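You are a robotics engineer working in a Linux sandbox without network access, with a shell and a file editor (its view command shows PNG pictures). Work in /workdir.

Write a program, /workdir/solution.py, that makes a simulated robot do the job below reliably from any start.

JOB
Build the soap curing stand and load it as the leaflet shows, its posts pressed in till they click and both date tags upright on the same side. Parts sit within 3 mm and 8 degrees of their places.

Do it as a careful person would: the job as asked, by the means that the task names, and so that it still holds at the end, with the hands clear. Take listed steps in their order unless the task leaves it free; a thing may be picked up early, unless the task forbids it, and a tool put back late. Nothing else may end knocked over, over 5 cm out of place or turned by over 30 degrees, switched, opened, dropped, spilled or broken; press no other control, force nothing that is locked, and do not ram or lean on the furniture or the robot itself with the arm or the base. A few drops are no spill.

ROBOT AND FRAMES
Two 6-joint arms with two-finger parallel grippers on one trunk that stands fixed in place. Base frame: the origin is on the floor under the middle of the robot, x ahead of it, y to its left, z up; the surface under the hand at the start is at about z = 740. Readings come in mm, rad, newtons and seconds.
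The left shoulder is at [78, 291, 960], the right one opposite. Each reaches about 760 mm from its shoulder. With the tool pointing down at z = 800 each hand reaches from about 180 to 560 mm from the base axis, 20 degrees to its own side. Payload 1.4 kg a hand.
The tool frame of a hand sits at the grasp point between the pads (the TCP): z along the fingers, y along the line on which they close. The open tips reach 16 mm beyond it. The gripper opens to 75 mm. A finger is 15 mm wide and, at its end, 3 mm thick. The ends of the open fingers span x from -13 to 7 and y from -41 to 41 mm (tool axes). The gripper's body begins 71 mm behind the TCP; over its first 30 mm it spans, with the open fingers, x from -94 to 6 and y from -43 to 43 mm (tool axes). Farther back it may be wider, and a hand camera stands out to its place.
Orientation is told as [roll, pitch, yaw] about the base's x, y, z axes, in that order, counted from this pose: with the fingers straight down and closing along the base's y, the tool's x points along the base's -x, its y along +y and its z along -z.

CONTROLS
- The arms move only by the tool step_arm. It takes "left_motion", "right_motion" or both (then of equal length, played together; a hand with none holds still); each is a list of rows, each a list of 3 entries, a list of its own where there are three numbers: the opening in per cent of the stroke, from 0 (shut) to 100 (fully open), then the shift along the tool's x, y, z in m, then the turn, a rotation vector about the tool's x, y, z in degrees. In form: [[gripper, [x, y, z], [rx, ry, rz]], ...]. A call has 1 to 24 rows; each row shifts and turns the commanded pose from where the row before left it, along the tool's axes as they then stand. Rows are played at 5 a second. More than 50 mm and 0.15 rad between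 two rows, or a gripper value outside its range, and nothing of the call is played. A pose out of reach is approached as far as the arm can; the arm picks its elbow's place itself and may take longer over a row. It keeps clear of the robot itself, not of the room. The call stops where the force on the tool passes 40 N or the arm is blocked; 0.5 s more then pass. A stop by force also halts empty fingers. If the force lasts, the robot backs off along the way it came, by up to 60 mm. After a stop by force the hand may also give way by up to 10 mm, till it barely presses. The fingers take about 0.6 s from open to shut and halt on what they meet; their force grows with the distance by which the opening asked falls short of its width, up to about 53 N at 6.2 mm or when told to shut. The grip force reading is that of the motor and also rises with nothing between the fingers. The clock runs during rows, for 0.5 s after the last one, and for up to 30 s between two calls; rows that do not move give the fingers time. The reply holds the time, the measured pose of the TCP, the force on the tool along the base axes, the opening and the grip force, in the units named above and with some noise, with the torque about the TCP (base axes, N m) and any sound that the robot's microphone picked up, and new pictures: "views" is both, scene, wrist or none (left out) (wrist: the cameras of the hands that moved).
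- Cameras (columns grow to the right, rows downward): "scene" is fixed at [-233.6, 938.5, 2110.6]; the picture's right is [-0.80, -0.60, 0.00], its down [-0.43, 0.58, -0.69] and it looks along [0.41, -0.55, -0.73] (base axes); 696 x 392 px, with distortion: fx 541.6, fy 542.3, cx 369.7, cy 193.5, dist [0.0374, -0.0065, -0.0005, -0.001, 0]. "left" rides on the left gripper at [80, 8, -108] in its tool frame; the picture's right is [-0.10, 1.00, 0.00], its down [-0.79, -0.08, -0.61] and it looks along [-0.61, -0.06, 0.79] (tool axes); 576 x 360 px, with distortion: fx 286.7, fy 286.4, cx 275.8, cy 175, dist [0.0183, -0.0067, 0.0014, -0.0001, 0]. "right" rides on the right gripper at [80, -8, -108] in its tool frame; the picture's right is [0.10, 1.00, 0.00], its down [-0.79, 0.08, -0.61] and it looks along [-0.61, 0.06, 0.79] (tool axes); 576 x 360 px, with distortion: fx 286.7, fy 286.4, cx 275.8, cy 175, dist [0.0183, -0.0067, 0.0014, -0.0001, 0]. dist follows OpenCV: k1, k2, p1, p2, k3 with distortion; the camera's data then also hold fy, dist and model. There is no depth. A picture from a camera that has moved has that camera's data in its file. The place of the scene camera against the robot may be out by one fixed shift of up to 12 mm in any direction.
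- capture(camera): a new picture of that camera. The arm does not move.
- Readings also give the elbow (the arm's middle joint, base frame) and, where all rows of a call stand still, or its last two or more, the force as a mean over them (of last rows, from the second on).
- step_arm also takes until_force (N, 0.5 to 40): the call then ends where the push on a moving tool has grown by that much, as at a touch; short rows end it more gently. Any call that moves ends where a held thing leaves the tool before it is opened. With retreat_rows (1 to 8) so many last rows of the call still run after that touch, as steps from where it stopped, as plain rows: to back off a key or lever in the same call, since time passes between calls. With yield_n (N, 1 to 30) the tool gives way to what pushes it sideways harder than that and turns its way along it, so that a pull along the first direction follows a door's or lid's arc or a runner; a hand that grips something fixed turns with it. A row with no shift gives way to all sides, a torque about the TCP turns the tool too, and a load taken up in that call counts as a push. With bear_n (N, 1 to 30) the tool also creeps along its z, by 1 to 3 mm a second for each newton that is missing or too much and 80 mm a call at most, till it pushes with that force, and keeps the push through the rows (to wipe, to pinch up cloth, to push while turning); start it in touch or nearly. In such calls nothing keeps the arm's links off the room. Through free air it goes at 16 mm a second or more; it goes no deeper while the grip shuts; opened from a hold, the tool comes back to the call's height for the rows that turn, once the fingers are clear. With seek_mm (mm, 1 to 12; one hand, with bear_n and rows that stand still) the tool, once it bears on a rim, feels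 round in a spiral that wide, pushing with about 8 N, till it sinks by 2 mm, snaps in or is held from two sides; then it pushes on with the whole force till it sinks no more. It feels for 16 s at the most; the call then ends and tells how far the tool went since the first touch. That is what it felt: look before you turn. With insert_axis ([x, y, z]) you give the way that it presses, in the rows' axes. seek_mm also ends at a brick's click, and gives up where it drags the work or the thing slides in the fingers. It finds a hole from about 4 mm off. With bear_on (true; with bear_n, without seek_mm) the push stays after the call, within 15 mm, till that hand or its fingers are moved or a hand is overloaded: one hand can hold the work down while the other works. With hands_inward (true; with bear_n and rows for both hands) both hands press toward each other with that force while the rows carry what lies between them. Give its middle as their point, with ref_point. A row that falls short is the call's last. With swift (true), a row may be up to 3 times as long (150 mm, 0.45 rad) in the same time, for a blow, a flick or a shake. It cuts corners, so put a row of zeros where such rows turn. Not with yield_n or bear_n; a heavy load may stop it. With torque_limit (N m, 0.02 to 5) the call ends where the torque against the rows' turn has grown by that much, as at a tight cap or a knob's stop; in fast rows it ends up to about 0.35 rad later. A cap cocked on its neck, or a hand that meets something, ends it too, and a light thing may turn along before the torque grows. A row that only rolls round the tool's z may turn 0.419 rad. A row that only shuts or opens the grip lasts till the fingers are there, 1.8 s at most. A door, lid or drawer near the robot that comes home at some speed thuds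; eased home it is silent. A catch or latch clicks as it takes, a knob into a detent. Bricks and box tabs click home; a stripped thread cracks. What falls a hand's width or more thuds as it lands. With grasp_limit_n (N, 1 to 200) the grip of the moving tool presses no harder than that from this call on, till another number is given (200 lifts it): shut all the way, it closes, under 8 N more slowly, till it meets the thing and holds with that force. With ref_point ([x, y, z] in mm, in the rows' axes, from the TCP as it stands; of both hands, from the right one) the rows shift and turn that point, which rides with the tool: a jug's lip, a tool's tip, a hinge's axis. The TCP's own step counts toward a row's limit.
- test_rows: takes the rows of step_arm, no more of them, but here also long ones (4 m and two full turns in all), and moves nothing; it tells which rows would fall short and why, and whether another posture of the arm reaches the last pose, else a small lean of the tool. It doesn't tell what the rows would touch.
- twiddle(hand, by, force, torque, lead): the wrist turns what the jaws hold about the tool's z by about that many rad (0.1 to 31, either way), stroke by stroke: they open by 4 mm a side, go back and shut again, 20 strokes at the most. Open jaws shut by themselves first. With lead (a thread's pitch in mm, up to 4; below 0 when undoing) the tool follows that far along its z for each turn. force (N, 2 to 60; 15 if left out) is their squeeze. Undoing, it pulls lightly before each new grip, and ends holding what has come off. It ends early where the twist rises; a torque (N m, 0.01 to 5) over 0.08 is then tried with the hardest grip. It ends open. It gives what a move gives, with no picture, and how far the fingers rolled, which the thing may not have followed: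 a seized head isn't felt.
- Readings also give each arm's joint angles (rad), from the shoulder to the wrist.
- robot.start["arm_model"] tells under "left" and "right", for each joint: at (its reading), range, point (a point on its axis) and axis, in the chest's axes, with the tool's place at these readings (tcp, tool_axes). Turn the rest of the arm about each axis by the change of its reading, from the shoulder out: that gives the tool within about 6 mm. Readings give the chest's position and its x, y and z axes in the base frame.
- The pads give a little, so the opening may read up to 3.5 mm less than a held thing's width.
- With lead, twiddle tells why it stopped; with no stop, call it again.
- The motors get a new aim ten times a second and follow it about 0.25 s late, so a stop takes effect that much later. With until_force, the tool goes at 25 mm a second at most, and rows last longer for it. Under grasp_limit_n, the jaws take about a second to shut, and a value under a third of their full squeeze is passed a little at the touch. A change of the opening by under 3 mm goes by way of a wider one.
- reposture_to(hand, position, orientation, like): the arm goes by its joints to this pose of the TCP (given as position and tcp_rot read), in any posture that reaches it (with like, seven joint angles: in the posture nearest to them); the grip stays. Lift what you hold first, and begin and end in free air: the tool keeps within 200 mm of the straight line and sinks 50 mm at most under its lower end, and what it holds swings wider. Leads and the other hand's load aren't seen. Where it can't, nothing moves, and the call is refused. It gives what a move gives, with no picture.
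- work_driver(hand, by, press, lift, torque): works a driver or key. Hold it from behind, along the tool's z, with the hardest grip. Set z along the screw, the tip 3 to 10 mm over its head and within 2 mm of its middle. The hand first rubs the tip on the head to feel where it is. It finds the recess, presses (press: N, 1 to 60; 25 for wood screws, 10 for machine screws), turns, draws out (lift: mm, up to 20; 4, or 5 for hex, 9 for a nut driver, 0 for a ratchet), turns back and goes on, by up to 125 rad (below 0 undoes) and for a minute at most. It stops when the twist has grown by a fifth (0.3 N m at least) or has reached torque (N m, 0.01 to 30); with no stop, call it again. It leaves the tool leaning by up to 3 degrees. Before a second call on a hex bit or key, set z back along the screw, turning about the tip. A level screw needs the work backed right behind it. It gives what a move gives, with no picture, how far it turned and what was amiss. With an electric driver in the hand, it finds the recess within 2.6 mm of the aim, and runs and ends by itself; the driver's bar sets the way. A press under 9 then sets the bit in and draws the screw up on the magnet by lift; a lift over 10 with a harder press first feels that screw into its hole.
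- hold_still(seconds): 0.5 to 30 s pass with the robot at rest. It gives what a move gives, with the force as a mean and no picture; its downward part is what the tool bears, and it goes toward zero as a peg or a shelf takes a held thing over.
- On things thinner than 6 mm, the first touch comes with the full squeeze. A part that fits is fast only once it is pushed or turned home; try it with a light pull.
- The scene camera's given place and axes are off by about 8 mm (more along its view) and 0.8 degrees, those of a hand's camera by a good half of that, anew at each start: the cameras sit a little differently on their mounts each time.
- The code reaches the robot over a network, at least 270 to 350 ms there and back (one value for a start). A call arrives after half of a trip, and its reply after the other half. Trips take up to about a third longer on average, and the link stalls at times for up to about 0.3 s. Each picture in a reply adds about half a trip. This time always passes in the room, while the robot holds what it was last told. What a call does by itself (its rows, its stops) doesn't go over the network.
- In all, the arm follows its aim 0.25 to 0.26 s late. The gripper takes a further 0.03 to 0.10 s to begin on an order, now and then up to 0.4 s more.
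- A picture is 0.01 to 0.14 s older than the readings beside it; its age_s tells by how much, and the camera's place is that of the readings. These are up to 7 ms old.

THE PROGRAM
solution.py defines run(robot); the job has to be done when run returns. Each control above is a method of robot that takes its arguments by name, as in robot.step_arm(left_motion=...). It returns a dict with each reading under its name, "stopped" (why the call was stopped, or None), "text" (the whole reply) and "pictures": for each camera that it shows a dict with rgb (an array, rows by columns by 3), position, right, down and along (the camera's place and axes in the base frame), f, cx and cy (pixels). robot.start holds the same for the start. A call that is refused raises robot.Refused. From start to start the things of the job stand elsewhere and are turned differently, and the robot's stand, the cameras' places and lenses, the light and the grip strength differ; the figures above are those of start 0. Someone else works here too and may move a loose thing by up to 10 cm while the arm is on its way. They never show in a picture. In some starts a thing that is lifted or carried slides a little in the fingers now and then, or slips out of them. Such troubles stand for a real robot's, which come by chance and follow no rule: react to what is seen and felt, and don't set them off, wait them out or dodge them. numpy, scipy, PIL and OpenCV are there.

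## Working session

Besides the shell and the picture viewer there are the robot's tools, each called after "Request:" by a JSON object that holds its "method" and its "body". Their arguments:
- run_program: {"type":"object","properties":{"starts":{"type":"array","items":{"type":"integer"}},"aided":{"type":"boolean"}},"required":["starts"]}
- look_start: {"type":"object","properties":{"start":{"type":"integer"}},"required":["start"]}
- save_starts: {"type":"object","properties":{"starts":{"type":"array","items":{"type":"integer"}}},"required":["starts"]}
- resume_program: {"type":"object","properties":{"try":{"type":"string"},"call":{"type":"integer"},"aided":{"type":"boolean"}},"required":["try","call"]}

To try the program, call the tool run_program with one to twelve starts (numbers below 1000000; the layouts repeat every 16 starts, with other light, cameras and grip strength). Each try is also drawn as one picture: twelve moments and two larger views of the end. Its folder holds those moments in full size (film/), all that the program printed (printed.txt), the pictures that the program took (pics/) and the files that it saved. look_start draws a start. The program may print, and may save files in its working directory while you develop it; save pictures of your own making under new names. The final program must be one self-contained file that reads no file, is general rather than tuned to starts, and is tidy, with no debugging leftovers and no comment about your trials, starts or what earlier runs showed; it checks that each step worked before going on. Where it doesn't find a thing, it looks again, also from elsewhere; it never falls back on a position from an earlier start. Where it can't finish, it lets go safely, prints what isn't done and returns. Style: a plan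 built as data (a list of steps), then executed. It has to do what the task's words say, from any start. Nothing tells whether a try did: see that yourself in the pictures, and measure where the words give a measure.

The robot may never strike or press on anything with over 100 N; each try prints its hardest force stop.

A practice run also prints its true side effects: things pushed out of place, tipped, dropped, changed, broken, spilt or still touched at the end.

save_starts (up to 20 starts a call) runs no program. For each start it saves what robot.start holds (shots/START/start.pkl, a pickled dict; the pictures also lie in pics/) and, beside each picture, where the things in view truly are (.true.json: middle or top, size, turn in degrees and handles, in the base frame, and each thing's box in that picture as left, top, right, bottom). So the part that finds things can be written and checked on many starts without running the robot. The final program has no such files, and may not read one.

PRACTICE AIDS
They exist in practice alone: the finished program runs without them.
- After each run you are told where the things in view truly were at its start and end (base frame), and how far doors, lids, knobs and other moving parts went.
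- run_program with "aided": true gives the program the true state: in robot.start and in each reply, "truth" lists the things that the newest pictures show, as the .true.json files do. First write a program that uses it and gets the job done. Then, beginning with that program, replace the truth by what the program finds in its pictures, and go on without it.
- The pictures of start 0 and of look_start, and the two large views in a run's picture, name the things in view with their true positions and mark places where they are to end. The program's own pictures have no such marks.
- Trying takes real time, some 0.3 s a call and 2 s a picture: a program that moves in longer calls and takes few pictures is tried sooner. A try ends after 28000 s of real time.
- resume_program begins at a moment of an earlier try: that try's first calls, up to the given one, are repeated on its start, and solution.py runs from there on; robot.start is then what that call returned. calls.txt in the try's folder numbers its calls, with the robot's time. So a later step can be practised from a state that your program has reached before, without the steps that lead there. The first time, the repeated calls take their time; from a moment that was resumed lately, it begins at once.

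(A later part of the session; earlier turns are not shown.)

```bash
cd /workdir && cat src/10_geometry.py src/20_arm.py src/25_shapes.py
```

```text
"""Builds the soap curing stand and loads it as the leaflet shows.

Lengths are in mm and poses are 4 x 4 matrices in the robot's base frame. Everything is
found with the two hand cameras. The job itself is the list PLAN at the end of the file.
"""
import copy
import functools
import itertools
from collections import namedtuple

import cv2
import numpy as np


class Trouble(Exception):
    """Something did not work as it should."""


class Hopeless(Exception):
    """The job can't be finished."""


class Dropped(Trouble):
    """A held thing has left the fingers."""

    def __init__(self, thing):
        super().__init__(f"the {thing.name} slipped out of the fingers")
        self.thing = thing


# ------------------------------------------------------------------------------ geometry

X, Y, Z = np.eye(3)
inverse = np.linalg.inv


def norm(vectors):
    return np.linalg.norm(vectors, axis=-1)


def unit(vectors):
    return vectors / (norm(vectors)[..., None] + 1e-12)


def shift(position):
    pose = np.eye(4)
    pose[:3, 3] = position
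    return pose


def twist(step):
    """The pose of a step given as three shifts and a rotation vector in rad."""
    pose = shift(step[:3])
    pose[:3, :3] = cv2.Rodrigues(np.array(step[3:], float))[0]
    return pose


def turn(axis, degrees):
    return twist(np.r_[0, 0, 0, axis * np.radians(degrees)])


def difference(start, end):
    """The step that leads from one pose to another, in the axes of the first."""
    step = inverse(start) @ end
    return np.r_[step[:3, 3], cv2.Rodrigues(step[:3, :3].copy())[0].ravel()]


def apart(first, second):
    """Distance and angle in degrees between two poses."""
    step = difference(first, second)
    return norm(step[:3]), np.degrees(norm(step[3:]))


def carry(pose, points):
    """Points given in a frame, in the frame that its pose is given in."""
    return points @ pose[:3, :3].T + pose[:3, 3]


def heading(vector):
    return np.degrees(np.arctan2(vector[1], vector[0]))


def level(position, yaw):
    return shift(position) @ turn(Z, yaw)


def hand_pose(position, yaw=0, lean=0, roll=0):
    """Fingers down, turned by yaw; a positive lean points them away from the camera."""
    return level(position, yaw) @ turn(X, roll) @ turn(Y, 180 - lean)


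def straight(start, end, pace, least=0):
    """Poses on the straight way to end, at most pace mm apart."""
    step = difference(start, end)
    count = int(max(norm(step[:3]) / pace, norm(step[3:]) * 300 / pace, least)) + 1
    return [start @ twist(step * (k + 1) / count) for k in range(count)]


# ---------------------------------------------------------------------------------- arms

UPPER_ARM, FOREARM, FOREARM_BEND = 264.0, np.hypot(60, 245), np.arctan2(60, 245)
WRIST_LINK = 74.0
WRIST_TO_TCP = np.array([44.0, 0.0, 166.3])
JOINT_LOW = np.array([-2.58, -1.535, 0.035, -1.535, 0.035, -2.059])
JOINT_HIGH = np.array([3.01, 2.059, 3.05, 1.535, 3.106, 2.059])
STROKE = 75.0
# The joints give with the posture, but only slowly: by about so many rad in a row.
GIVE_PACE = 0.012
# The arm trails the rows of a move by up to so many.
LAG_ROWS = 2


def spin(axis, angle):
    """Rotation matrices about a coordinate axis (0, 1, 2) for an array of angles."""
    matrix = np.zeros(np.shape(angle) + (3, 3))
    first, second = (axis + 1) % 3, (axis + 2) % 3
    matrix[..., axis, axis] = 1
    matrix[..., first, first] = matrix[..., second, second] = np.cos(angle)
    matrix[..., second, first] = np.sin(angle)
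    matrix[..., first, second] = -np.sin(angle)
    return matrix


class Chain:
    """The kinematics of one arm as drawn. All methods take arrays of joints or poses."""

    def __init__(self, side):
        self.side = side
        self.shoulder = np.array([60.0, 300.0 * side, 960.0])
        self.flange = np.array([[1, 0, 0], [0, 0, -side], [0, side, 0]], float)

    def links(self, joints):
        """Elbow, end of the forearm and wrist."""
        azimuth = -self.side * joints[..., :1]
        pitch = np.cumsum(joints[..., 1:4], axis=-1) - [0, FOREARM_BEND, 0]
        lengths = np.array([UPPER_ARM, FOREARM, WRIST_LINK])
        out = 20 + np.cumsum(lengths * np.sin(pitch), axis=-1)
        up = np.cumsum(lengths * np.cos(pitch), axis=-1)
        return self.shoulder + np.stack([out * np.cos(azimuth), out * np.sin(azimuth), up], -1)

    def forward(self, joints):
        rotation = (spin(2, -self.side * joints[..., 0]) @ spin(1, joints[..., 1:4].sum(-1))
                    @ spin(0, -self.side * joints[..., 4]) @ spin(1, joints[..., 5]) @ self.flange)
        pose = np.zeros(joints.shape[:-1] + (4, 4))
        pose[..., :3, :3] = rotation
        pose[..., :3, 3] = self.links(joints)[..., 2, :] + rotation @ WRIST_TO_TCP
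        pose[..., 3, 3] = 1
        return pose

    def solve(self, pose):
        """The joints for a pose, and by how many mm the arm could stretch farther."""
        rotation = pose[..., :3, :3]
        wrist = pose[..., :3, 3] - rotation @ WRIST_TO_TCP - self.shoulder
        azimuth = np.arctan2(wrist[..., 1], wrist[..., 0])
        local = spin(2, -azimuth) @ rotation
        pitch = np.arctan2(local[..., 0, 2], local[..., 2, 2]) % (2 * np.pi)
        out = norm(wrist[..., :2]) - 20 - WRIST_LINK * np.sin(pitch)
        up = wrist[..., 2] - WRIST_LINK * np.cos(pitch)
        span = np.hypot(out, up)
        bend = np.arccos(np.clip((span ** 2 - UPPER_ARM ** 2 - FOREARM ** 2)
                                 / (2 * UPPER_ARM * FOREARM), -1, 1))
        upper = np.arctan2(out, up) - np.arctan2(FOREARM * np.sin(bend),
                                                 UPPER_ARM + FOREARM * np.cos(bend))
        elbow = bend + FOREARM_BEND
        local = spin(1, -pitch) @ local
        swing = np.arctan2(local[..., 2, 2], -self.side * local[..., 1, 2])
        local = spin(0, self.side * swing) @ local @ self.flange.T
        joints = np.stack([-self.side * azimuth, upper, elbow, pitch - upper - elbow, swing,
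                           np.arctan2(local[..., 0, 2], local[..., 0, 0])], -1)
        return joints, UPPER_ARM + FOREARM - span


def sag(joints):
    """How far the arm's own weight bends its joints, against a middling posture."""
    pitch = np.cumsum(joints[..., 1:4], axis=-1) - [0, FOREARM_BEND, 0]
    lever = np.sin(pitch)
    hand = (1.0 + 0.8 * np.sin(joints[..., 4])) * lever[..., 2]
    bent = np.zeros_like(joints)
    bent[..., 1] = 0.03 * (8.7 * lever[..., 0] + 5.2 * lever[..., 1] + hand - 10)
    bent[..., 2] = 0.2 * (5.2 * lever[..., 1] + hand - 5.5)
    bent[..., 3] = 0.35 * (hand - 0.7)
    return np.radians(bent)


class Arm:
    """One arm. Poses are true ones: the errors of its readings are taken out here.

    error holds the offsets of the six joints, the shift of the shoulder and the step by
    which the camera sits off its mount.
    """

    def __init__(self, robot, name, side):
        self.robot, self.name, self.side = robot, name, side
        self.chain = Chain(side)
        self.error = np.zeros(15)
        self.note(robot.start)
        self.mount = inverse(self.read) @ camera_pose(robot.start["pictures"][name])
        self.fingertip, self.white_balance = None, np.ones(3)
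        self.opening, self.asked, self.aimed = self.width, self.width, self.joints
        self.load, self.hold, self.span = None, None, 0.0
        self.heard = ""

    def note(self, reply):
        roll, pitch, yaw = np.degrees(reply[self.name + "_tcp_rot"])
        self.read = (shift(reply[self.name + "_position"]) @ turn(Z, yaw) @ turn(Y, pitch)
                     @ turn(X, roll) @ turn(Y, 180))
        self.joints = self.chain.solve(self.read)[0]
        self.width = reply[self.name + "_gripper_width"]
        self.force = np.array(reply[self.name + "_contact_force"])

    def true(self, joints, error=None):
        error = self.error if error is None else error
        return shift(error[6:9]) @ self.chain.forward(joints + error[:6] + sag(joints))

    def true_joints(self, joints):
        return self.chain.solve(self.true(joints))[0]

    @property
    def pose(self):
        return self.true(self.joints)

    @property
    def aim(self):
        """The pose that the last move was meant to reach."""
        return self.true(self.aimed)

    @property
    def eye(self):
        """The camera's pose in the tool frame."""
        return self.mount @ twist(self.error[9:])

    def solve(self, pose):
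        """The joint readings for true poses, and the room left (below 0: out of reach)."""
        joints, stretch = self.chain.solve(shift(-self.error[6:9]) @ pose)
        joints = joints - self.error[:6]
        joints = joints - sag(joints)
        limits = np.minimum(joints - JOINT_LOW, JOINT_HIGH - joints).min(-1)
        elbow = np.maximum(joints[..., 2] - FOREARM_BEND, 0)
        stretch = np.minimum(stretch, (UPPER_ARM + FOREARM) * (1 - np.cos(elbow / 2)))
        return joints, np.minimum(stretch - 4, 150 * (limits - 0.04))

    def send(self, steps, **options):
        """Plays steps of the tool. Returns whether the robot stopped them.

        The fingers take up a new opening only once they are well away from where they were.
        """
        away = np.searchsorted(np.cumsum([norm(step[:3]) for step in steps]), 60) + LAG_ROWS
        openings = np.where(np.arange(len(steps)) < away, self.asked, self.opening).clip(0, STROKE).tolist()
        rows = [[100 * opening / STROKE, (step[:3] / 1000).tolist(), np.degrees(step[3:]).tolist()]
                for opening, step in zip(openings, steps)]
        for first in range(0, len(rows), 24):
            reply = self.robot.step_arm(**{self.name + "_motion": rows[first:first + 24]}, **options)
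            self.note(reply)
            self.heard += str(reply.get("heard") or "")
            if self.load and self.width < self.span / 2:
                thing, self.load, self.aimed = self.load, None, self.joints
                thing.pose = self.pose @ self.hold
                self.grip(0)
                raise Dropped(thing)
            if reply["stopped"]:
                self.aimed = self.joints
                return True
        self.asked = openings[-1]
        return False

    def play(self, way, onward=False, **options):
        """Moves through a list of joint readings. Returns whether the move was stopped.

        A move starts where the arm has got to, which takes out its droop. An onward move
        starts from the last aim instead, so that pushes on something do not pile up.
        """
        poses = [self.chain.forward(self.aimed) if onward else self.read]
        corners = np.vstack([self.aimed if onward else self.joints, way])
        for joints, give in zip(way, np.diff(self.true_joints(corners) - corners, axis=0)):
            poses += straight(poses[-1], self.chain.forward(joints), 43, abs(give).max() / GIVE_PACE)
        self.aimed = way[-1]
        return self.send([difference(*pair) for pair in zip(poses, poses[1:])], **options)

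    def slide(self, pose, pace=20, onward=False, **options):
        """Moves to a pose in a straight line, by pace mm a row."""
        joints = self.solve(np.array(straight(self.aim if onward else self.pose, pose, pace)))[0]
        return self.play(joints, onward, **options)

    def settle(self, pose, point, tolerance):
        """Moves to a pose till a point of the tool frame is in its place, seen from above.

        Returns False if something keeps the tool from getting down there.
        """
        for _ in range(4):
            self.slide(pose, pace=5)
            astray = carry(self.pose, point) - carry(pose, point)
            if astray[2] > 4 or norm(astray[:2]) < tolerance:
                break
            pose = shift(max(astray[2] - 1, 0) * Z) @ pose
        return astray[2] <= 4

    def look(self):
        return Picture(self.robot.capture(camera=self.name)["pictures"][self.name], self)

    def grip(self, opening, squeeze=None):
        self.opening = self.asked = opening
        self.send([np.zeros(6)], **({} if squeeze is None else {"grasp_limit_n": squeeze}))


# -------------------------------------------------------------------------------- shapes
# An edge sample is a row of a point, the normals of its two faces and a kind.

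OUTLINE, RIM, CREASE = 0, 1, 2
Shape = namedtuple("Shape", "edges boxes rounding")
TABLE_Z, MAT_Z = 740.0, 746.0
POCKETS_Y = (121.1, 78.6, 36.05, -36.05, -78.6, -121.1)
HOLES = {"back left": (34, 162.1), "back right": (34, -162.1),
         "front left": (-34, 162.1), "front right": (-34, -162.1)}
SLOT_X, POCKET_DEPTH, SLOT_DEPTH = -36.1, 12.0, 12.0
TRAY_TOP = {"base": 30.0, "deck": 20.0}
PLATE_TOP = {"base": 18.0, "deck": 8.0}
SOAP_HALF, TAG_HALF = np.array([35.0, 11.0, 25.0]), np.array([1.5, 20.0, 20.0])
POST_BODY, POST_PEG = 82.0, 12.0
HANDLE, HANDLE_HALF = np.array([4.0, 0.0, 39.0]), np.array([24.0, 5.0, 19.0])
CORNERS = np.array(list(itertools.product((-1, 1), repeat=3)))


def edge(start, end, face, other, kind, spacing, least=1):
    start, end = np.array(start, float), np.array(end, float)
    length = norm(end - start)
    count = max(least, int(length / spacing))
    margin = min(1.0 / length, 0.5)
    along = margin + (np.arange(count) + 0.5) / count * (1 - 2 * margin)
    return np.c_[start + (end - start) * along[:, None], np.tile(np.r_[face, other, kind], (count, 1))]


def box_edges(centre, half, spacing):
    found = []
    for k, a, b in itertools.product(range(3), (-1, 1), (-1, 1)):
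        along, face, other = np.eye(3)[k], a * np.eye(3)[k - 1], b * np.eye(3)[k - 2]
        middle = centre + (face + other) * half
        found.append(edge(middle - along * half, middle + along * half, face, other, OUTLINE, spacing,
                          least=12 if along @ half > 9 else 3))
    return np.vstack(found)


def recess_edges(centre, half, spacing):
    return np.vstack([edge(centre + (out - along) * half, centre + (out + along) * half, Z, -out, RIM, spacing)
                      for out, along in ((X, Y), (-X, Y), (Y, X), (-Y, X))])


def spokes(count):
    angle = np.arange(count) * 2 * np.pi / count
    return np.c_[np.cos(angle), np.sin(angle), np.zeros(count)]


def tray_shape(name):
    plate, top = PLATE_TOP[name], TRAY_TOP[name]
    boxes = [(plate / 2 * Z, np.array([50, 178, plate / 2])), (top / 2 * Z, np.array([46, 141, top / 2]))]
    edges = [box_edges(centre, half, 8) for centre, half in boxes]
    edges += [recess_edges(np.array([0, y, top]), np.array([36.3, 12.3, 0]), 5.5) for y in POCKETS_Y]
    edges.append(recess_edges(np.array([SLOT_X, 0, top]), np.array([2.1, 21, 0]), 4))
    for x, y in HOLES.values():
        out = spokes(20)
        edges.append(np.c_[[x, y, plate] + out * (6.0 if name == "deck" else 5.4),
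                           np.tile(Z, (20, 1)), -out, np.full(20, RIM)])
    if name == "deck":
        boxes.append((HANDLE, HANDLE_HALF))
    return Shape(np.vstack(edges), boxes, 0.0)


def block_shape(half, rounding, spacing):
    return Shape(box_edges(np.zeros(3), half - rounding, spacing), [(np.zeros(3), half)], rounding)


def post_shape():
    """A post about its middle: chamfered peg below, pointed peg above."""
    end = POST_BODY / 2
    parts = [[(0, -end - POST_PEG), (3.6, -end - POST_PEG), (5, -end - POST_PEG + 2), (5, -end)],
             [(0, -end), (9, -end), (9, end), (0, end)],
             [(5, end), (5, end + 7), (2.8, end + POST_PEG), (0, end + POST_PEG)]]
    edges = []
    for part, out in itertools.product(parts, spokes(16)):
        sides = [carry(turn(Z, half), out) for half in (-11.25, 11.25)]
        before = None
        for (r0, z0), (r1, z1) in zip(part, part[1:]):
            face, *facets = (unit(radial * (z1 - z0) - Z * (r1 - r0)) for radial in [out] + sides)
            if z1 > z0:
                edges.append(edge(out * r0 + Z * z0, out * r1 + Z * z1, *facets, OUTLINE, 4 if r0 > 8 else 1.6))
            if before is not None:
                edges.append(np.r_[out * r0 + Z * z0, before, face, OUTLINE][None])
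            before = face
    boxes = [(np.zeros(3), np.array([7.0, 8.5, end])), (np.zeros(3), np.array([2.0, 2.5, end + POST_PEG]))]
    return Shape(np.vstack(edges), boxes, 0.0)


SHAPES = {"base": tray_shape("base"), "deck": tray_shape("deck"), "post": post_shape(),
          "soap": block_shape(SOAP_HALF, 1.2, 4.5), "tag": block_shape(TAG_HALF, 0.3, 2.5)}


def finger_points(opening):
    """Points on the outlines of both fingers, in the tool frame."""
    points = []
    for z, thickness in ((16, 2.5), (6, 3.5), (-4, 5), (-15, 6.7), (-27, 12), (-40, 18), (-53, 24), (-71, 24)):
        far = -7 - (16 - z)
        for x in np.linspace(7.5, far, 2 + int((16 - z) / 17)):
            points += [(x, side * (opening / 2 + out), z) for side in (-1, 1) for out in (0, thickness)]
    return np.array(points)


class Thing:
    """A part of the job: its kind (a key of SHAPES), colour and last known pose.

    vouched tells that it was doubted, but several pictures have just shown it in its place.
    """

    def __init__(self, kind, colour, pose, gripped=False):
        self.kind, self.colour, self.pose, self.gripped = kind, colour, pose, gripped
        self.shape = SHAPES[kind]
        self.seat, self.failures, self.drags, self.vouched, self.has_lain = None, [], 0, False, False

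    @property
    def position(self):
        return self.pose[:3, 3]

    @property
    def name(self):
        return f"{self.colour} {self.kind}" if self.kind in ("soap", "tag") else self.kind

    def covers(self, points, margin):
        """Which points lie above or below the thing, or within a margin of it."""
        corners = np.vstack([centre + half * CORNERS for centre, half in self.shape.boxes])
        middle, size, yaw = cv2.minAreaRect(carry(self.pose, corners)[:, :2].astype(np.float32))
        local = (points[..., :2] - middle) @ turn(Z, yaw)[:2, :2]
        return np.all(abs(local) < np.array(size) / 2 + margin, -1)
```

```bash
cd /workdir && cat src/30_picture.py src/40_trays.py
```

```text
# ------------------------------------------------------------------------------ pictures

# Logs of red over green and of green over blue. Charcoal is a grey darker than what is round it.
COLOURS = {"grey": (0.04, 0.12), "charcoal": (0.17, 0.2), "clay": (-0.13, 0.35), "rose": (0.36, 0.03),
           "honey": (0.27, 1.05), "blue": (-0.25, -0.15), "orange": (0.36, 0.7), "wood": (0.27, 0.42),
           "brown": (0.42, 0.4)}
UNSEEN, GREY, CHARCOAL = -1, 0, 1
FINGER, BODY = 1, 2
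# Some cameras pale a bright face by so much.
GLARE = 1.8


def unlike(logs, colour, paling=0.7):
    """How far the logs of colours are from a named colour, which pales in bright light."""
    red, green, blue = np.moveaxis(logs, -1, 0)
    strength = 1 - paling * (green - 4.95).clip(0)
    return np.hypot(red - green - strength * COLOURS[colour][0], 0.7 * (green - blue - strength * COLOURS[colour][1]))


def foreign(logs, thing):
    """How far the logs of colours are from a thing's. A seated one may glare; a held one has the white leaflet behind it."""
    away = unlike(logs, thing.colour)
    if thing.gripped and thing.kind == "soap" and thing.colour != "charcoal":
        return away + (away - unlike(logs, "grey")).clip(0)
    return np.minimum(away, unlike(logs, thing.colour, GLARE)) if thing.seat else away


def camera_pose(shot):
    left, _, right = np.linalg.svd(np.array([shot["right"], shot["down"], shot["along"]]).T)
    pose = shift(shot["position"])
    pose[:3, :3] = left @ right
    return pose


class Picture:
    """A picture of a hand camera, with the pose that it was taken from."""

    def __init__(self, shot, arm):
        self.arm, self.width = arm, arm.width
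        self.joints = arm.chain.solve(camera_pose(shot) @ inverse(arm.mount))[0]
        self.raw = cv2.GaussianBlur(np.asarray(shot["rgb"], np.uint8), (0, 0), 0.6)
        self.focal = np.array([shot["f"], shot.get("fy", shot["f"])])
        self.centre = np.array([shot["cx"], shot["cy"]])
        self.dist = np.array(shot.get("dist", np.zeros(5)), float)
        self.size = np.array(self.raw.shape[1::-1])
        self.update()

    def update(self):
        """Works out the true colours, the camera's pose, and which pixels the hand covers."""
        self.rgb = cv2.transform(self.raw, np.diag(self.arm.white_balance))
        self.tool = self.arm.true(self.joints)
        self.pose = self.tool @ self.arm.eye
        self.hand = np.zeros(self.rgb.shape[:2], np.uint8)
        fingers = finger_points(self.width + 0.01)
        body = np.array(list(itertools.product((7, -94), (-46, 46), (-66, -100))), float)
        for part, mark in ((fingers[fingers[:, 1] > 0], FINGER), (fingers[fingers[:, 1] < 0], FINGER), (body, BODY)):
            pixels = self.project(carry(self.tool, part))
            cv2.fillConvexPoly(self.hand, cv2.convexHull(pixels.round().astype(np.int32)), mark)
        self.hand = cv2.dilate(self.hand, np.ones((9, 9), np.uint8))

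    def local(self, points):
        return (points - self.pose[:3, 3]) @ self.pose[:3, :3]

    def project(self, points):
        local = self.local(points)
        x, y = np.moveaxis(local[..., :2] / np.maximum(local[..., 2:], 1), -1, 0).clip(-4, 4)
        k1, k2, p1, p2 = self.dist[:4]
        r2 = np.minimum(x * x + y * y, 2)
        radial = 1 + k1 * r2 + k2 * r2 * r2
        return self.centre + self.focal * np.stack([x * radial + 2 * p1 * x * y + p2 * (r2 + 2 * x * x),
                                                    y * radial + p1 * (r2 + 2 * y * y) + 2 * p2 * x * y], -1)

    def sees(self, points, pixels):
        """Which points lie in the picture and not behind the hand."""
        inside = np.all((pixels > 2) & (pixels < self.size - 3), -1) & (self.local(points)[..., 2] > 20)
        whole = np.where(inside[..., None], pixels, 0).round().astype(int)
        in_tool = (points - self.tool[:3, 3]) @ self.tool[:3, :3]
        between = (abs(in_tool[..., 1]) < self.width / 2 + 2) & (self.width > 14) & (in_tool[..., 2] > -60)
        cover = self.hand[whole[..., 1], whole[..., 0]]
        return inside & ((cover == 0) | (in_tool[..., 0] > 9) | between & (cover == FINGER))

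    def colours(self, pixels):
        """The colours at a two-dimensional array of pixels."""
        pixels = pixels.astype(np.float32)
        return cv2.remap(self.rgb, pixels[..., 0], pixels[..., 1], cv2.INTER_LINEAR,
                         borderMode=cv2.BORDER_REPLICATE).astype(np.float32)

    def named(self):
        """The number of the nearest named colour of each pixel."""
        logs = np.log(self.rgb.astype(np.float32) + 6)
        distances = [unlike(logs, colour) for colour in COLOURS]
        distances[CHARCOAL] += (logs[..., 1] > 4.8)
        named = np.argmin(distances, 0).astype(np.int8)
        around = cv2.morphologyEx(logs[..., 1], cv2.MORPH_CLOSE, np.ones((91, 91), np.uint8))
        dark = (around - logs[..., 1] > 0.42) & (logs[..., 1] < 4.65)
        return np.where(named <= CHARCOAL, dark, named)

    def labels(self, points):
        """The number of the named colour at each point, or UNSEEN."""
        pixels = self.project(points)
        seen = self.sees(points, pixels)
        columns, rows = pixels[seen].round().astype(int).T
        found = np.full(seen.shape, UNSEEN, np.int8)
        found[seen] = self.named[rows, columns]
        return found


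def hidden(eye, points, boxes, inset=0.3):
    """Which points have one of the boxes between them and the eye."""
    found = np.zeros(len(points), bool)
    way = eye - points + 1e-9
    for centre, half in boxes:
        low, high = (centre - half + inset - points) / way, (centre + half - inset - points) / way
        enter, leave = np.minimum(low, high).max(1), np.maximum(low, high).min(1)
        found |= (leave > np.maximum(enter, 0)) & (enter < 1)
    return found


def behind(picture, points, things):
    """Which points the picture can't show for one of the things."""
    found = np.zeros(len(points), bool)
    for thing in things:
        back = inverse(thing.pose)
        found |= hidden(carry(back, picture.pose[:3, 3]), carry(back, points), thing.shape.boxes)
    return found


def visible_edges(picture, thing, pose, others=()):
    """Points on the edges that the picture shows of a thing, their outward normals and kinds.

    Gripped charcoal shows its creases better than its outline. A gripped post's top is in the hand's shade.
    A gripped tag is seen on edge: only its corners tell how it hangs, so they count threefold.
    A gripped soap's edges are thinned out where they are seen end on.
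    """
    edges, boxes, rounding = thing.shape
    if thing.kind == "post":
        pose = pose @ turn(Z, heading(carry(inverse(pose), picture.pose[:3, 3])))
    eye = carry(inverse(pose), picture.pose[:3, 3])
    way = unit(eye - edges[:, :3])
    facing = np.stack([(way * edges[:, 3:6]).sum(1), (way * edges[:, 6:9]).sum(1)])
    front, back = facing > 0
    corner = (thing.gripped and thing.kind == "tag") & (edges[:, 3] == 0) & (edges[:, 6] == 0)
    crease = (facing.min(0) > 0.12) & (corner | (thing.gripped and thing.colour == "charcoal"))
    shaded = (edges[:, 2] > POST_BODY / 2) & (thing.gripped and thing.kind == "post")
    keep = np.where(edges[:, 9] == RIM, front, front != back) & ~shaded | crease
    if thing.gripped and thing.kind == "soap":
        keep &= np.arange(len(edges)) * 0.618 % 1 < 1.5 * norm(np.cross(way, np.cross(edges[:, 3:6], edges[:, 6:9])))
    keep = np.repeat(np.arange(len(edges)), keep * (1 + 2 * corner))
    edges, kinds = edges[keep], np.where(crease, CREASE, edges[:, 9])[keep]
    points = edges[:, :3]
    normals = unit(np.cross(np.cross(edges[:, 3:6], edges[:, 6:9]), points - eye))
    outward = edges[:, 6:9] + edges[:, 3:6] * (kinds != RIM)[:, None]
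    normals *= np.sign((normals * outward).sum(1))[:, None]
    points = points + rounding * np.where((kinds == CREASE)[:, None], unit(outward), normals)
    keep = np.ones(len(points), bool)
    if len(boxes) > 1:
        keep = ~hidden(eye, points, boxes) & ((kinds == RIM) | ~hidden(2 * points - eye, points, boxes))
    points, normals, kinds = carry(pose, points[keep]), normals[keep] @ pose[:3, :3].T, kinds[keep]
    keep = picture.sees(points, picture.project(points)) & ~behind(picture, points, others)
    return points[keep], normals[keep], kinds[keep]


def edge_strength(rgb, thing, kinds):
    """How much the colours along lines across a thing's edges look like leaving it, at each step."""
    logs = np.log(rgb + 6)
    if thing.kind in TRAY_TOP:
        like = logs[..., 0] - logs[..., 2] * (kinds == OUTLINE)[:, None]
        return 0.95 * (like[:, 2:-6] - like[:, 6:-2])
    away, light = unlike(logs, thing.colour), logs[..., 1]
    own = (2.5 - foreign(logs[:, :-8], thing) / 0.12).clip(0, 1)
    if thing.colour == "charcoal":
        away, own = away + 0.7 * light, own * ((4.8 - light[:, :-8]) / 0.2).clip(0, 1)
    rise = np.sqrt((away[:, 6:-2] - away[:, 2:-6]).clip(0) * (away[:, 8:] - away[:, :-8]).clip(0))
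    shading = (abs(light[:, 2:-6] - light[:, 6:-2]) - 0.03).clip(0, 0.2)
    if thing.gripped:
        near, far = norm(logs[:, 6:-2] - logs[:, 2:-6]), norm(logs[:, 8:] - logs[:, :-8])
        crease = 1.5 * (2 * near - far) if thing.kind == "tag" else 0.9 * np.sqrt(near * far)
        rise = np.where((kinds == CREASE)[:, None], np.maximum(crease, rise * (thing.kind != "tag")),
                        np.maximum(0.5 * np.sqrt(near * far), rise + 0.01)) - 0.01
    before_wood = thing.kind == "post" or thing.kind == "tag" and thing.seat
    return own * (rise + shading * (0.5 if before_wood else 0.2))


def match_edges(picture, thing, pixels, across, kinds, reach):
    """How far outward each edge lies from where it is expected (pixels), and how clear it is."""
    steps = np.arange(-reach - 2, reach + 2.01, 0.5)
    line = pixels[:, None] + across[:, None] * steps[:, None]
    along = across[:, None, ::-1] * [1.3, -1.3]
    rgb = sum(picture.colours(line + k * along) for k in (-1, 0, 1)) / 3
    drop = edge_strength(rgb, thing, kinds)
    slope = norm(rgb[:, 4:-2] - rgb[:, 2:-4])
    peak = (slope[:, 1:-1] >= slope[:, :-2]) & (slope[:, 1:-1] > slope[:, 2:])
    worth = peak * np.sqrt(drop.clip(0, 0.5)) * np.exp(-0.8 * (steps[4:-4] / reach) ** 2)
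    best, rows = worth.argmax(1), np.arange(len(pixels))
    before, top, after = (slope[rows, best + k] for k in range(3))
    offset = steps[best + 4] + 0.25 * (before - after) / np.minimum(before - 2 * top + after, -1e-6)
    clear = np.clip((drop[rows, best] - 0.02) / 0.1, 0, 1) * (worth.max(1) > 0)
    return offset.clip(-reach, reach), clear


Fit = namedtuple("Fit", "pose support samples information")


def moved(pose, step):
    """A pose shifted and turned about its own origin, both along the base frame's axes."""
    return shift(pose[:3, 3] + step[:3]) @ twist(np.r_[0, 0, 0, step[3:]]) @ shift(-pose[:3, 3]) @ pose


def step_between(start, end):
    return np.r_[end[:3, 3] - start[:3, 3], cv2.Rodrigues(end[:3, :3] @ start[:3, :3].T)[0].ravel()]


def spread(along, degrees, axes=np.eye(3)):
    """The information matrix of a pose known to so many mm and degrees along the given axes."""
    sigma = np.r_[np.broadcast_to(along, 3), np.radians(np.broadcast_to(degrees, 3))]
    both = np.kron(np.eye(2), axes)
    return both @ np.diag(sigma ** -2.0) @ both.T


def fit_edges(pictures, thing, start, prior, reaches, others=(), expected=None):
    """Moves the thing's model from start onto its edges in the pictures.

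    prior holds it to the expected pose. Each of several pictures may be off by a pixel or
    two. support counts the edge samples that agree in the end.
    """
    pose, expected, size = start, start if expected is None else expected, 6 + 2 * len(pictures)
    stiffness, slips = np.eye(size) * (0.5 if len(pictures) > 1 else 1e6), np.zeros(size - 6)
    stiffness[:6, :6] = prior
    for reach in reaches:
        rows, offsets, weights = [np.zeros((0, size))], [[]], [[]]
        for k, picture in enumerate(pictures):
            points, normals, kinds = visible_edges(picture, thing, pose, others)
            if len(points):
                across, own = (normals @ picture.pose[:3, :3])[:, :2], slice(2 * k, 2 * k + 2)
                scale = picture.focal[0] / picture.local(points)[:, 2] / norm(across)
                row = np.zeros((len(points), size))
                row[:, :6] = np.c_[normals, np.cross(points - pose[:3, 3], normals)] * scale[:, None]
                row[:, 6:][:, own] = unit(across)
                offset, clear = match_edges(picture, thing, picture.project(points) + slips[own], unit(across),
                                            kinds, reach)
                rows.append(row)
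                offsets.append(offset)
                weights.append(clear)
        rows, offsets, weights = np.vstack(rows), np.concatenate(offsets), np.concatenate(weights)
        astray, step = np.r_[step_between(expected, pose), slips], np.zeros(size)
        for k in range(4):
            weighted = rows.T * (0.3 * weights / (1 + ((offsets - rows @ step) * (2 + k) / reach) ** 2))
            step = np.linalg.solve(weighted @ rows + stiffness, weighted @ offsets - stiffness @ astray)
        pose, slips = moved(pose, step[:6]), slips + step[6:]
    agreed = weights * np.exp(-0.5 * ((offsets - rows @ step) / max(0.6, 0.25 * reach)) ** 2)
    return Fit(pose, agreed.sum(), len(agreed), (weighted @ rows)[:6, :6])


def share(fit):
    return fit.support / max(fit.samples, 12)


def merit(fit):
    return fit.support * share(fit)


def seen_twice(pictures, thing, others):
    """Whether two pictures or more show a good part of a thing's outline."""
    return sum(len(visible_edges(picture, thing, thing.pose, others)[0]) > 20 for picture in pictures) > 1


def filling(pictures, thing, others):
    """Which part of a thing, as far as the pictures show it, has its colour."""
    centre, half = thing.shape.boxes[0]
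    points = carry(thing.pose, centre + half * np.array(list(itertools.product((-0.7, -0.25, 0.25, 0.7), repeat=3))))
    alike = []
    for picture in pictures:
        pixels = picture.project(points)
        logs = np.log(picture.colours(pixels[None])[0] + 6)
        like = (foreign(logs, thing) < 0.24) & (logs[:, 1] < (4.8 if thing.colour == "charcoal" else 9))
        alike += like[picture.sees(points, pixels) & ~behind(picture, points, others)].tolist()
    return np.mean(alike) if alike else 0.0


# ----------------------------------------------------- the trays, and calibration by them

def floor_plan(corner, size, cell, height):
    """A level grid of points; rows run along x and columns along y."""
    xs, ys = (corner[k] + cell * np.arange(int(size[k] / cell)) for k in (0, 1))
    return np.stack(np.meshgrid(xs, ys, [height], indexing="ij"), -1)[:, :, 0]


def patch(half, yaw, cell, size):
    """A turned rectangle as a filter kernel for such a grid."""
    points = floor_plan((-size * cell, -size * cell), [(2 * size + 1.5) * cell] * 2, cell, 0)
    local = abs(points @ turn(Z, yaw)[:3, :2])
    return np.clip((np.array(half[:2]) - local) / cell + 0.5, 0, 1).prod(-1).astype(np.float32)


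def spot_trays(picture):
    """Finds base and deck as long wooden patches and fits them. The darker one is the base."""
    cell = 5.0
    grid = floor_plan((200, -650), (560, 1100), cell, MAT_Z + 20)
    pixels = picture.project(grid)
    rgb, seen = picture.colours(pixels) + 10, picture.sees(grid, pixels).astype(np.float32)
    warmth = np.log(rgb[..., 0] / rgb[..., 2])
    wooden = np.tanh((warmth - np.percentile(warmth[seen > 0], 20) - 0.35) * 6).astype(np.float32) * seen
    yaws, scores = np.arange(-24, 25, 4), []
    for yaw in yaws:
        inner, outer = patch((46, 172), yaw, cell, 44), patch((76, 210), yaw, cell, 44)
        ring = outer - patch((60, 190), yaw, cell, 44)
        scores.append(cv2.filter2D(wooden, -1, inner / inner.sum() - ring / ring.sum(), borderType=0))
    best, best_yaw, found = np.max(scores, 0), np.argmax(scores, 0), []
    for _ in range(4):
        cell_at = np.unravel_index(best.argmax(), best.shape)
        guess = level(np.r_[grid[cell_at][:2], MAT_Z], yaws[best_yaw[cell_at]])
        inside = np.all(abs(carry(inverse(guess), grid)[..., :2]) < (45, 170), -1) & (seen > 0)
        best[np.all(abs(carry(inverse(guess), grid)[..., :2]) < (80, 200), -1)] = -9
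        for kind, colour in (("base", "brown"), ("deck", "wood")):
            thing = Thing(kind, colour, guess)
            fit = max((fit_edges([picture], thing, guess @ shift((x, y, 0)), spread(30, 5), (12, 9, 6, 4, 3, 2))
                       for x in (-7, 7) for y in (-24, -8, 8, 24)), key=lambda fit: fit.support)
            thing.pose = fit.pose
            if share(fit) > 0.55 and fit.support > 120 and inside.any():
                found.append((thing, fit.support, np.median(rgb[inside][:, 1])))
    pairs = [(base, deck) for base, deck in itertools.permutations(found, 2)
             if (base[0].kind, deck[0].kind) == ("base", "deck") and base[2] < 0.8 * deck[2]]
    if not pairs:
        return None
    base, deck = max(pairs, key=lambda pair: pair[0][1] + pair[1][1])
    return base[0], deck[0]


def sight_trays(picture, trays):
    """Fits the trays in a picture whose camera may point several degrees off."""
    logs = np.log(picture.rgb.astype(np.float32) + 10)
    maps = []
    for channel in (logs[..., 0] - logs[..., 2], logs[..., 0]):
        right, down = (cv2.Sobel(channel, -1, k, 1 - k) / 4 for k in (1, 0))
        for cos, sin, _ in spokes(12).tolist():
            fall = (-(right * cos + down * sin) - abs(right * sin - down * cos) - 0.02).clip(0, 0.12)
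            maps.append(cv2.GaussianBlur(cv2.dilate(fall, np.ones((5, 5))), (0, 0), 1.5)[::2, ::2])
    maps = np.pad(np.array(maps), ((0, 0), (60, 60), (60, 60)))
    samples = [visible_edges(picture, tray, tray.pose) for tray in trays]
    points, normals, kinds = (np.concatenate(part)[::3] for part in zip(*samples))
    camera, steps, tried = picture.pose, np.arange(-4, 5, 1), []
    for right, down, roll in itertools.product(range(-48, 49, 16), range(-48, 49, 16), range(-6, 7, 2)):
        picture.pose = camera @ twist(np.r_[0, 0, 0, np.array([down, right]) / picture.focal, np.radians(roll)])
        across = normals @ picture.pose[:3, :3]
        layer = (np.round(np.arctan2(across[:, 1], across[:, 0]) * 6 / np.pi) % 12 + 12 * kinds).astype(int)
        at = (picture.project(points) / 2).round().clip(-50, picture.size // 2 + 50).astype(int) + 60
        votes = maps[layer[:, None, None], at[:, 1, None, None] + steps[:, None], at[:, 0, None, None] + steps].sum(0)
        row, column = np.unravel_index(votes.argmax(), votes.shape)
        rest = np.array([steps[row], -steps[column]]) * 2 / picture.focal
        tried.append((votes.max(), picture.pose @ twist(np.r_[0, 0, 0, rest, 0])))
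    picture.pose = camera
    starts = [camera @ inverse(pose) for _, pose in sorted(tried, key=lambda trial: -trial[0])[:4]]
    return [max((fit_edges([picture], tray, start @ tray.pose, spread(15, 2), (10, 7, 5, 3, 2, 2))
                 for start in starts), key=lambda fit: fit.support) for tray in trays]


FINGERTIP = np.array([7.5, 0.0, 12.7])


def find_fingertip(pictures):
    """Where the camera sees the shut fingers' tip: their outline is in all its pictures."""
    edges = 0
    for picture in pictures:
        logs = np.log(picture.rgb.astype(np.float32) + 10)
        edges += np.minimum(np.hypot(norm(cv2.Sobel(logs, -1, 1, 0)), norm(cv2.Sobel(logs, -1, 0, 1))), 3)
    flank = [(0, side * (2.2 + 0.152 * back), -back) for back in range(2, 23) for side in (-1, 1)]
    outline = FINGERTIP + np.array(flank + [(0, y, 0) for y in np.linspace(-1, 1, 9)])
    pixels = picture.project(carry(picture.tool, np.vstack([outline, outline * (1, 0, 1) - 3 * Z, FINGERTIP])))
    offset = np.zeros(2)
    for step, count, calm in ((1.0, 24, 1), (0.1, 15, 0)):
        tries = offset + step * np.array(list(itertools.product(range(-count, count + 1), repeat=2)))
        at = (pixels[None, :-1] + tries[:, None]).astype(np.float32)
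        on, within = np.split(cv2.remap(edges, at[..., 0], at[..., 1], cv2.INTER_CUBIC), 2, axis=1)
        offset = tries[(on.sum(1) - calm * within.sum(1)).argmax()]
    return (pixels[-1] + offset - picture.centre) / picture.focal


Sighting = namedtuple("Sighting", "picture tray in_camera weight")
ERROR_SIGMA = np.r_[np.radians([0.3, 0.3, 0.3, 4, 4, 4]), 30, 30, 30, 5, 5, 5, np.radians([0.5] * 3)]


def sighting(picture, tray, fit):
    """A tray's pose as one camera saw it, weighted in the tray's own axes."""
    axes = np.kron(np.eye(2), fit.pose[:3, :3])
    variance = inverse(axes.T @ fit.information @ axes + spread(50, 10)) + inverse(spread(0.6, 0.15))
    return Sighting(picture, tray, inverse(picture.pose) @ fit.pose, np.linalg.cholesky(inverse(variance)).T)


def calibrate(arms, trays, sightings):
    """Fits the arms' errors and the trays' places so that all sightings agree."""
    def apply(values):
        for k, arm in enumerate(arms):
            arm.error = values[15 * k:15 * k + 15]
        for tray, (x, y, yaw) in zip(trays, values[30:].reshape(-1, 3)):
            tray.pose = level((x, y, MAT_Z), yaw)

    def misfit(seen):
        arm = seen.picture.arm
        return seen.weight @ difference(seen.tray.pose, arm.true(seen.picture.joints) @ arm.eye @ seen.in_camera)

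    def belief(arm):
        """The errors are small, and nearly cancel at the TCP in front of the shoulder."""
        ahead = hand_pose(arm.chain.shoulder + (340, 0, -60))
        astray = arm.true(arm.chain.solve(ahead)[0])[:3, 3] - ahead[:3, 3]
        tip = carry(inverse(arm.eye), FINGERTIP)
        tip_astray = [] if arm.fingertip is None else (tip[:2] / tip[2] - arm.fingertip) / (0.002, 0.004)
        return np.r_[arm.error / ERROR_SIGMA, astray / (1.5, 3, 1.5), tip_astray]

    def residuals(values):
        apply(values)
        return np.concatenate([misfit(seen) for seen in sightings] + [belief(arm) for arm in arms])

    values = np.r_[arms[0].error, arms[1].error,
                   np.ravel([(*tray.position[:2], heading(tray.pose[:3, 0])) for tray in trays])]
    probes = np.diag(np.r_[ERROR_SIGMA, ERROR_SIGMA, np.ones(3 * len(trays))] * 1e-3)
    for k in range(6):
        now = residuals(values)
        if k % 3 == 0:
            slopes = np.array([residuals(values + probe) - now for probe in probes]).T
        weights = np.ones(len(now))
        sizes = norm(now[:6 * len(sightings)].reshape(-1, 6))
        weights[:6 * len(sightings)] = np.repeat(1 / (1 + (sizes / max(4, 2 * np.median(sizes))) ** 2), 6)
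        values = values - probes @ np.linalg.solve(slopes.T * weights @ slopes, slopes.T * weights @ now)
    apply(values)
    return np.array([norm(misfit(seen)) for seen in sightings])


def face_slot(tray, pictures):
    """Turns the tray's frame round if the pictures show its slot on the other side."""
    darkness = []
    for side in (1, -1):
        lines = np.array([[(side * (SLOT_X + x), y, TRAY_TOP[tray.kind]) for y in range(-16, 17, 4)]
                          for x in (-6, -1, 0, 1, 6)], float)
        ratios = []
        for picture in pictures:
            points = carry(tray.pose, lines)
            pixels = picture.project(points)
            if picture.sees(points, pixels).all():
                light = np.median(picture.colours(pixels)[..., 0], 1) + 5
                ratios.append(light[1:4].min() / light[[0, 4]].min())
        darkness.append(np.median(ratios) if ratios else 0.9)
    if darkness[1] < darkness[0]:
        tray.pose = tray.pose @ turn(Z, 180)
    return darkness
```

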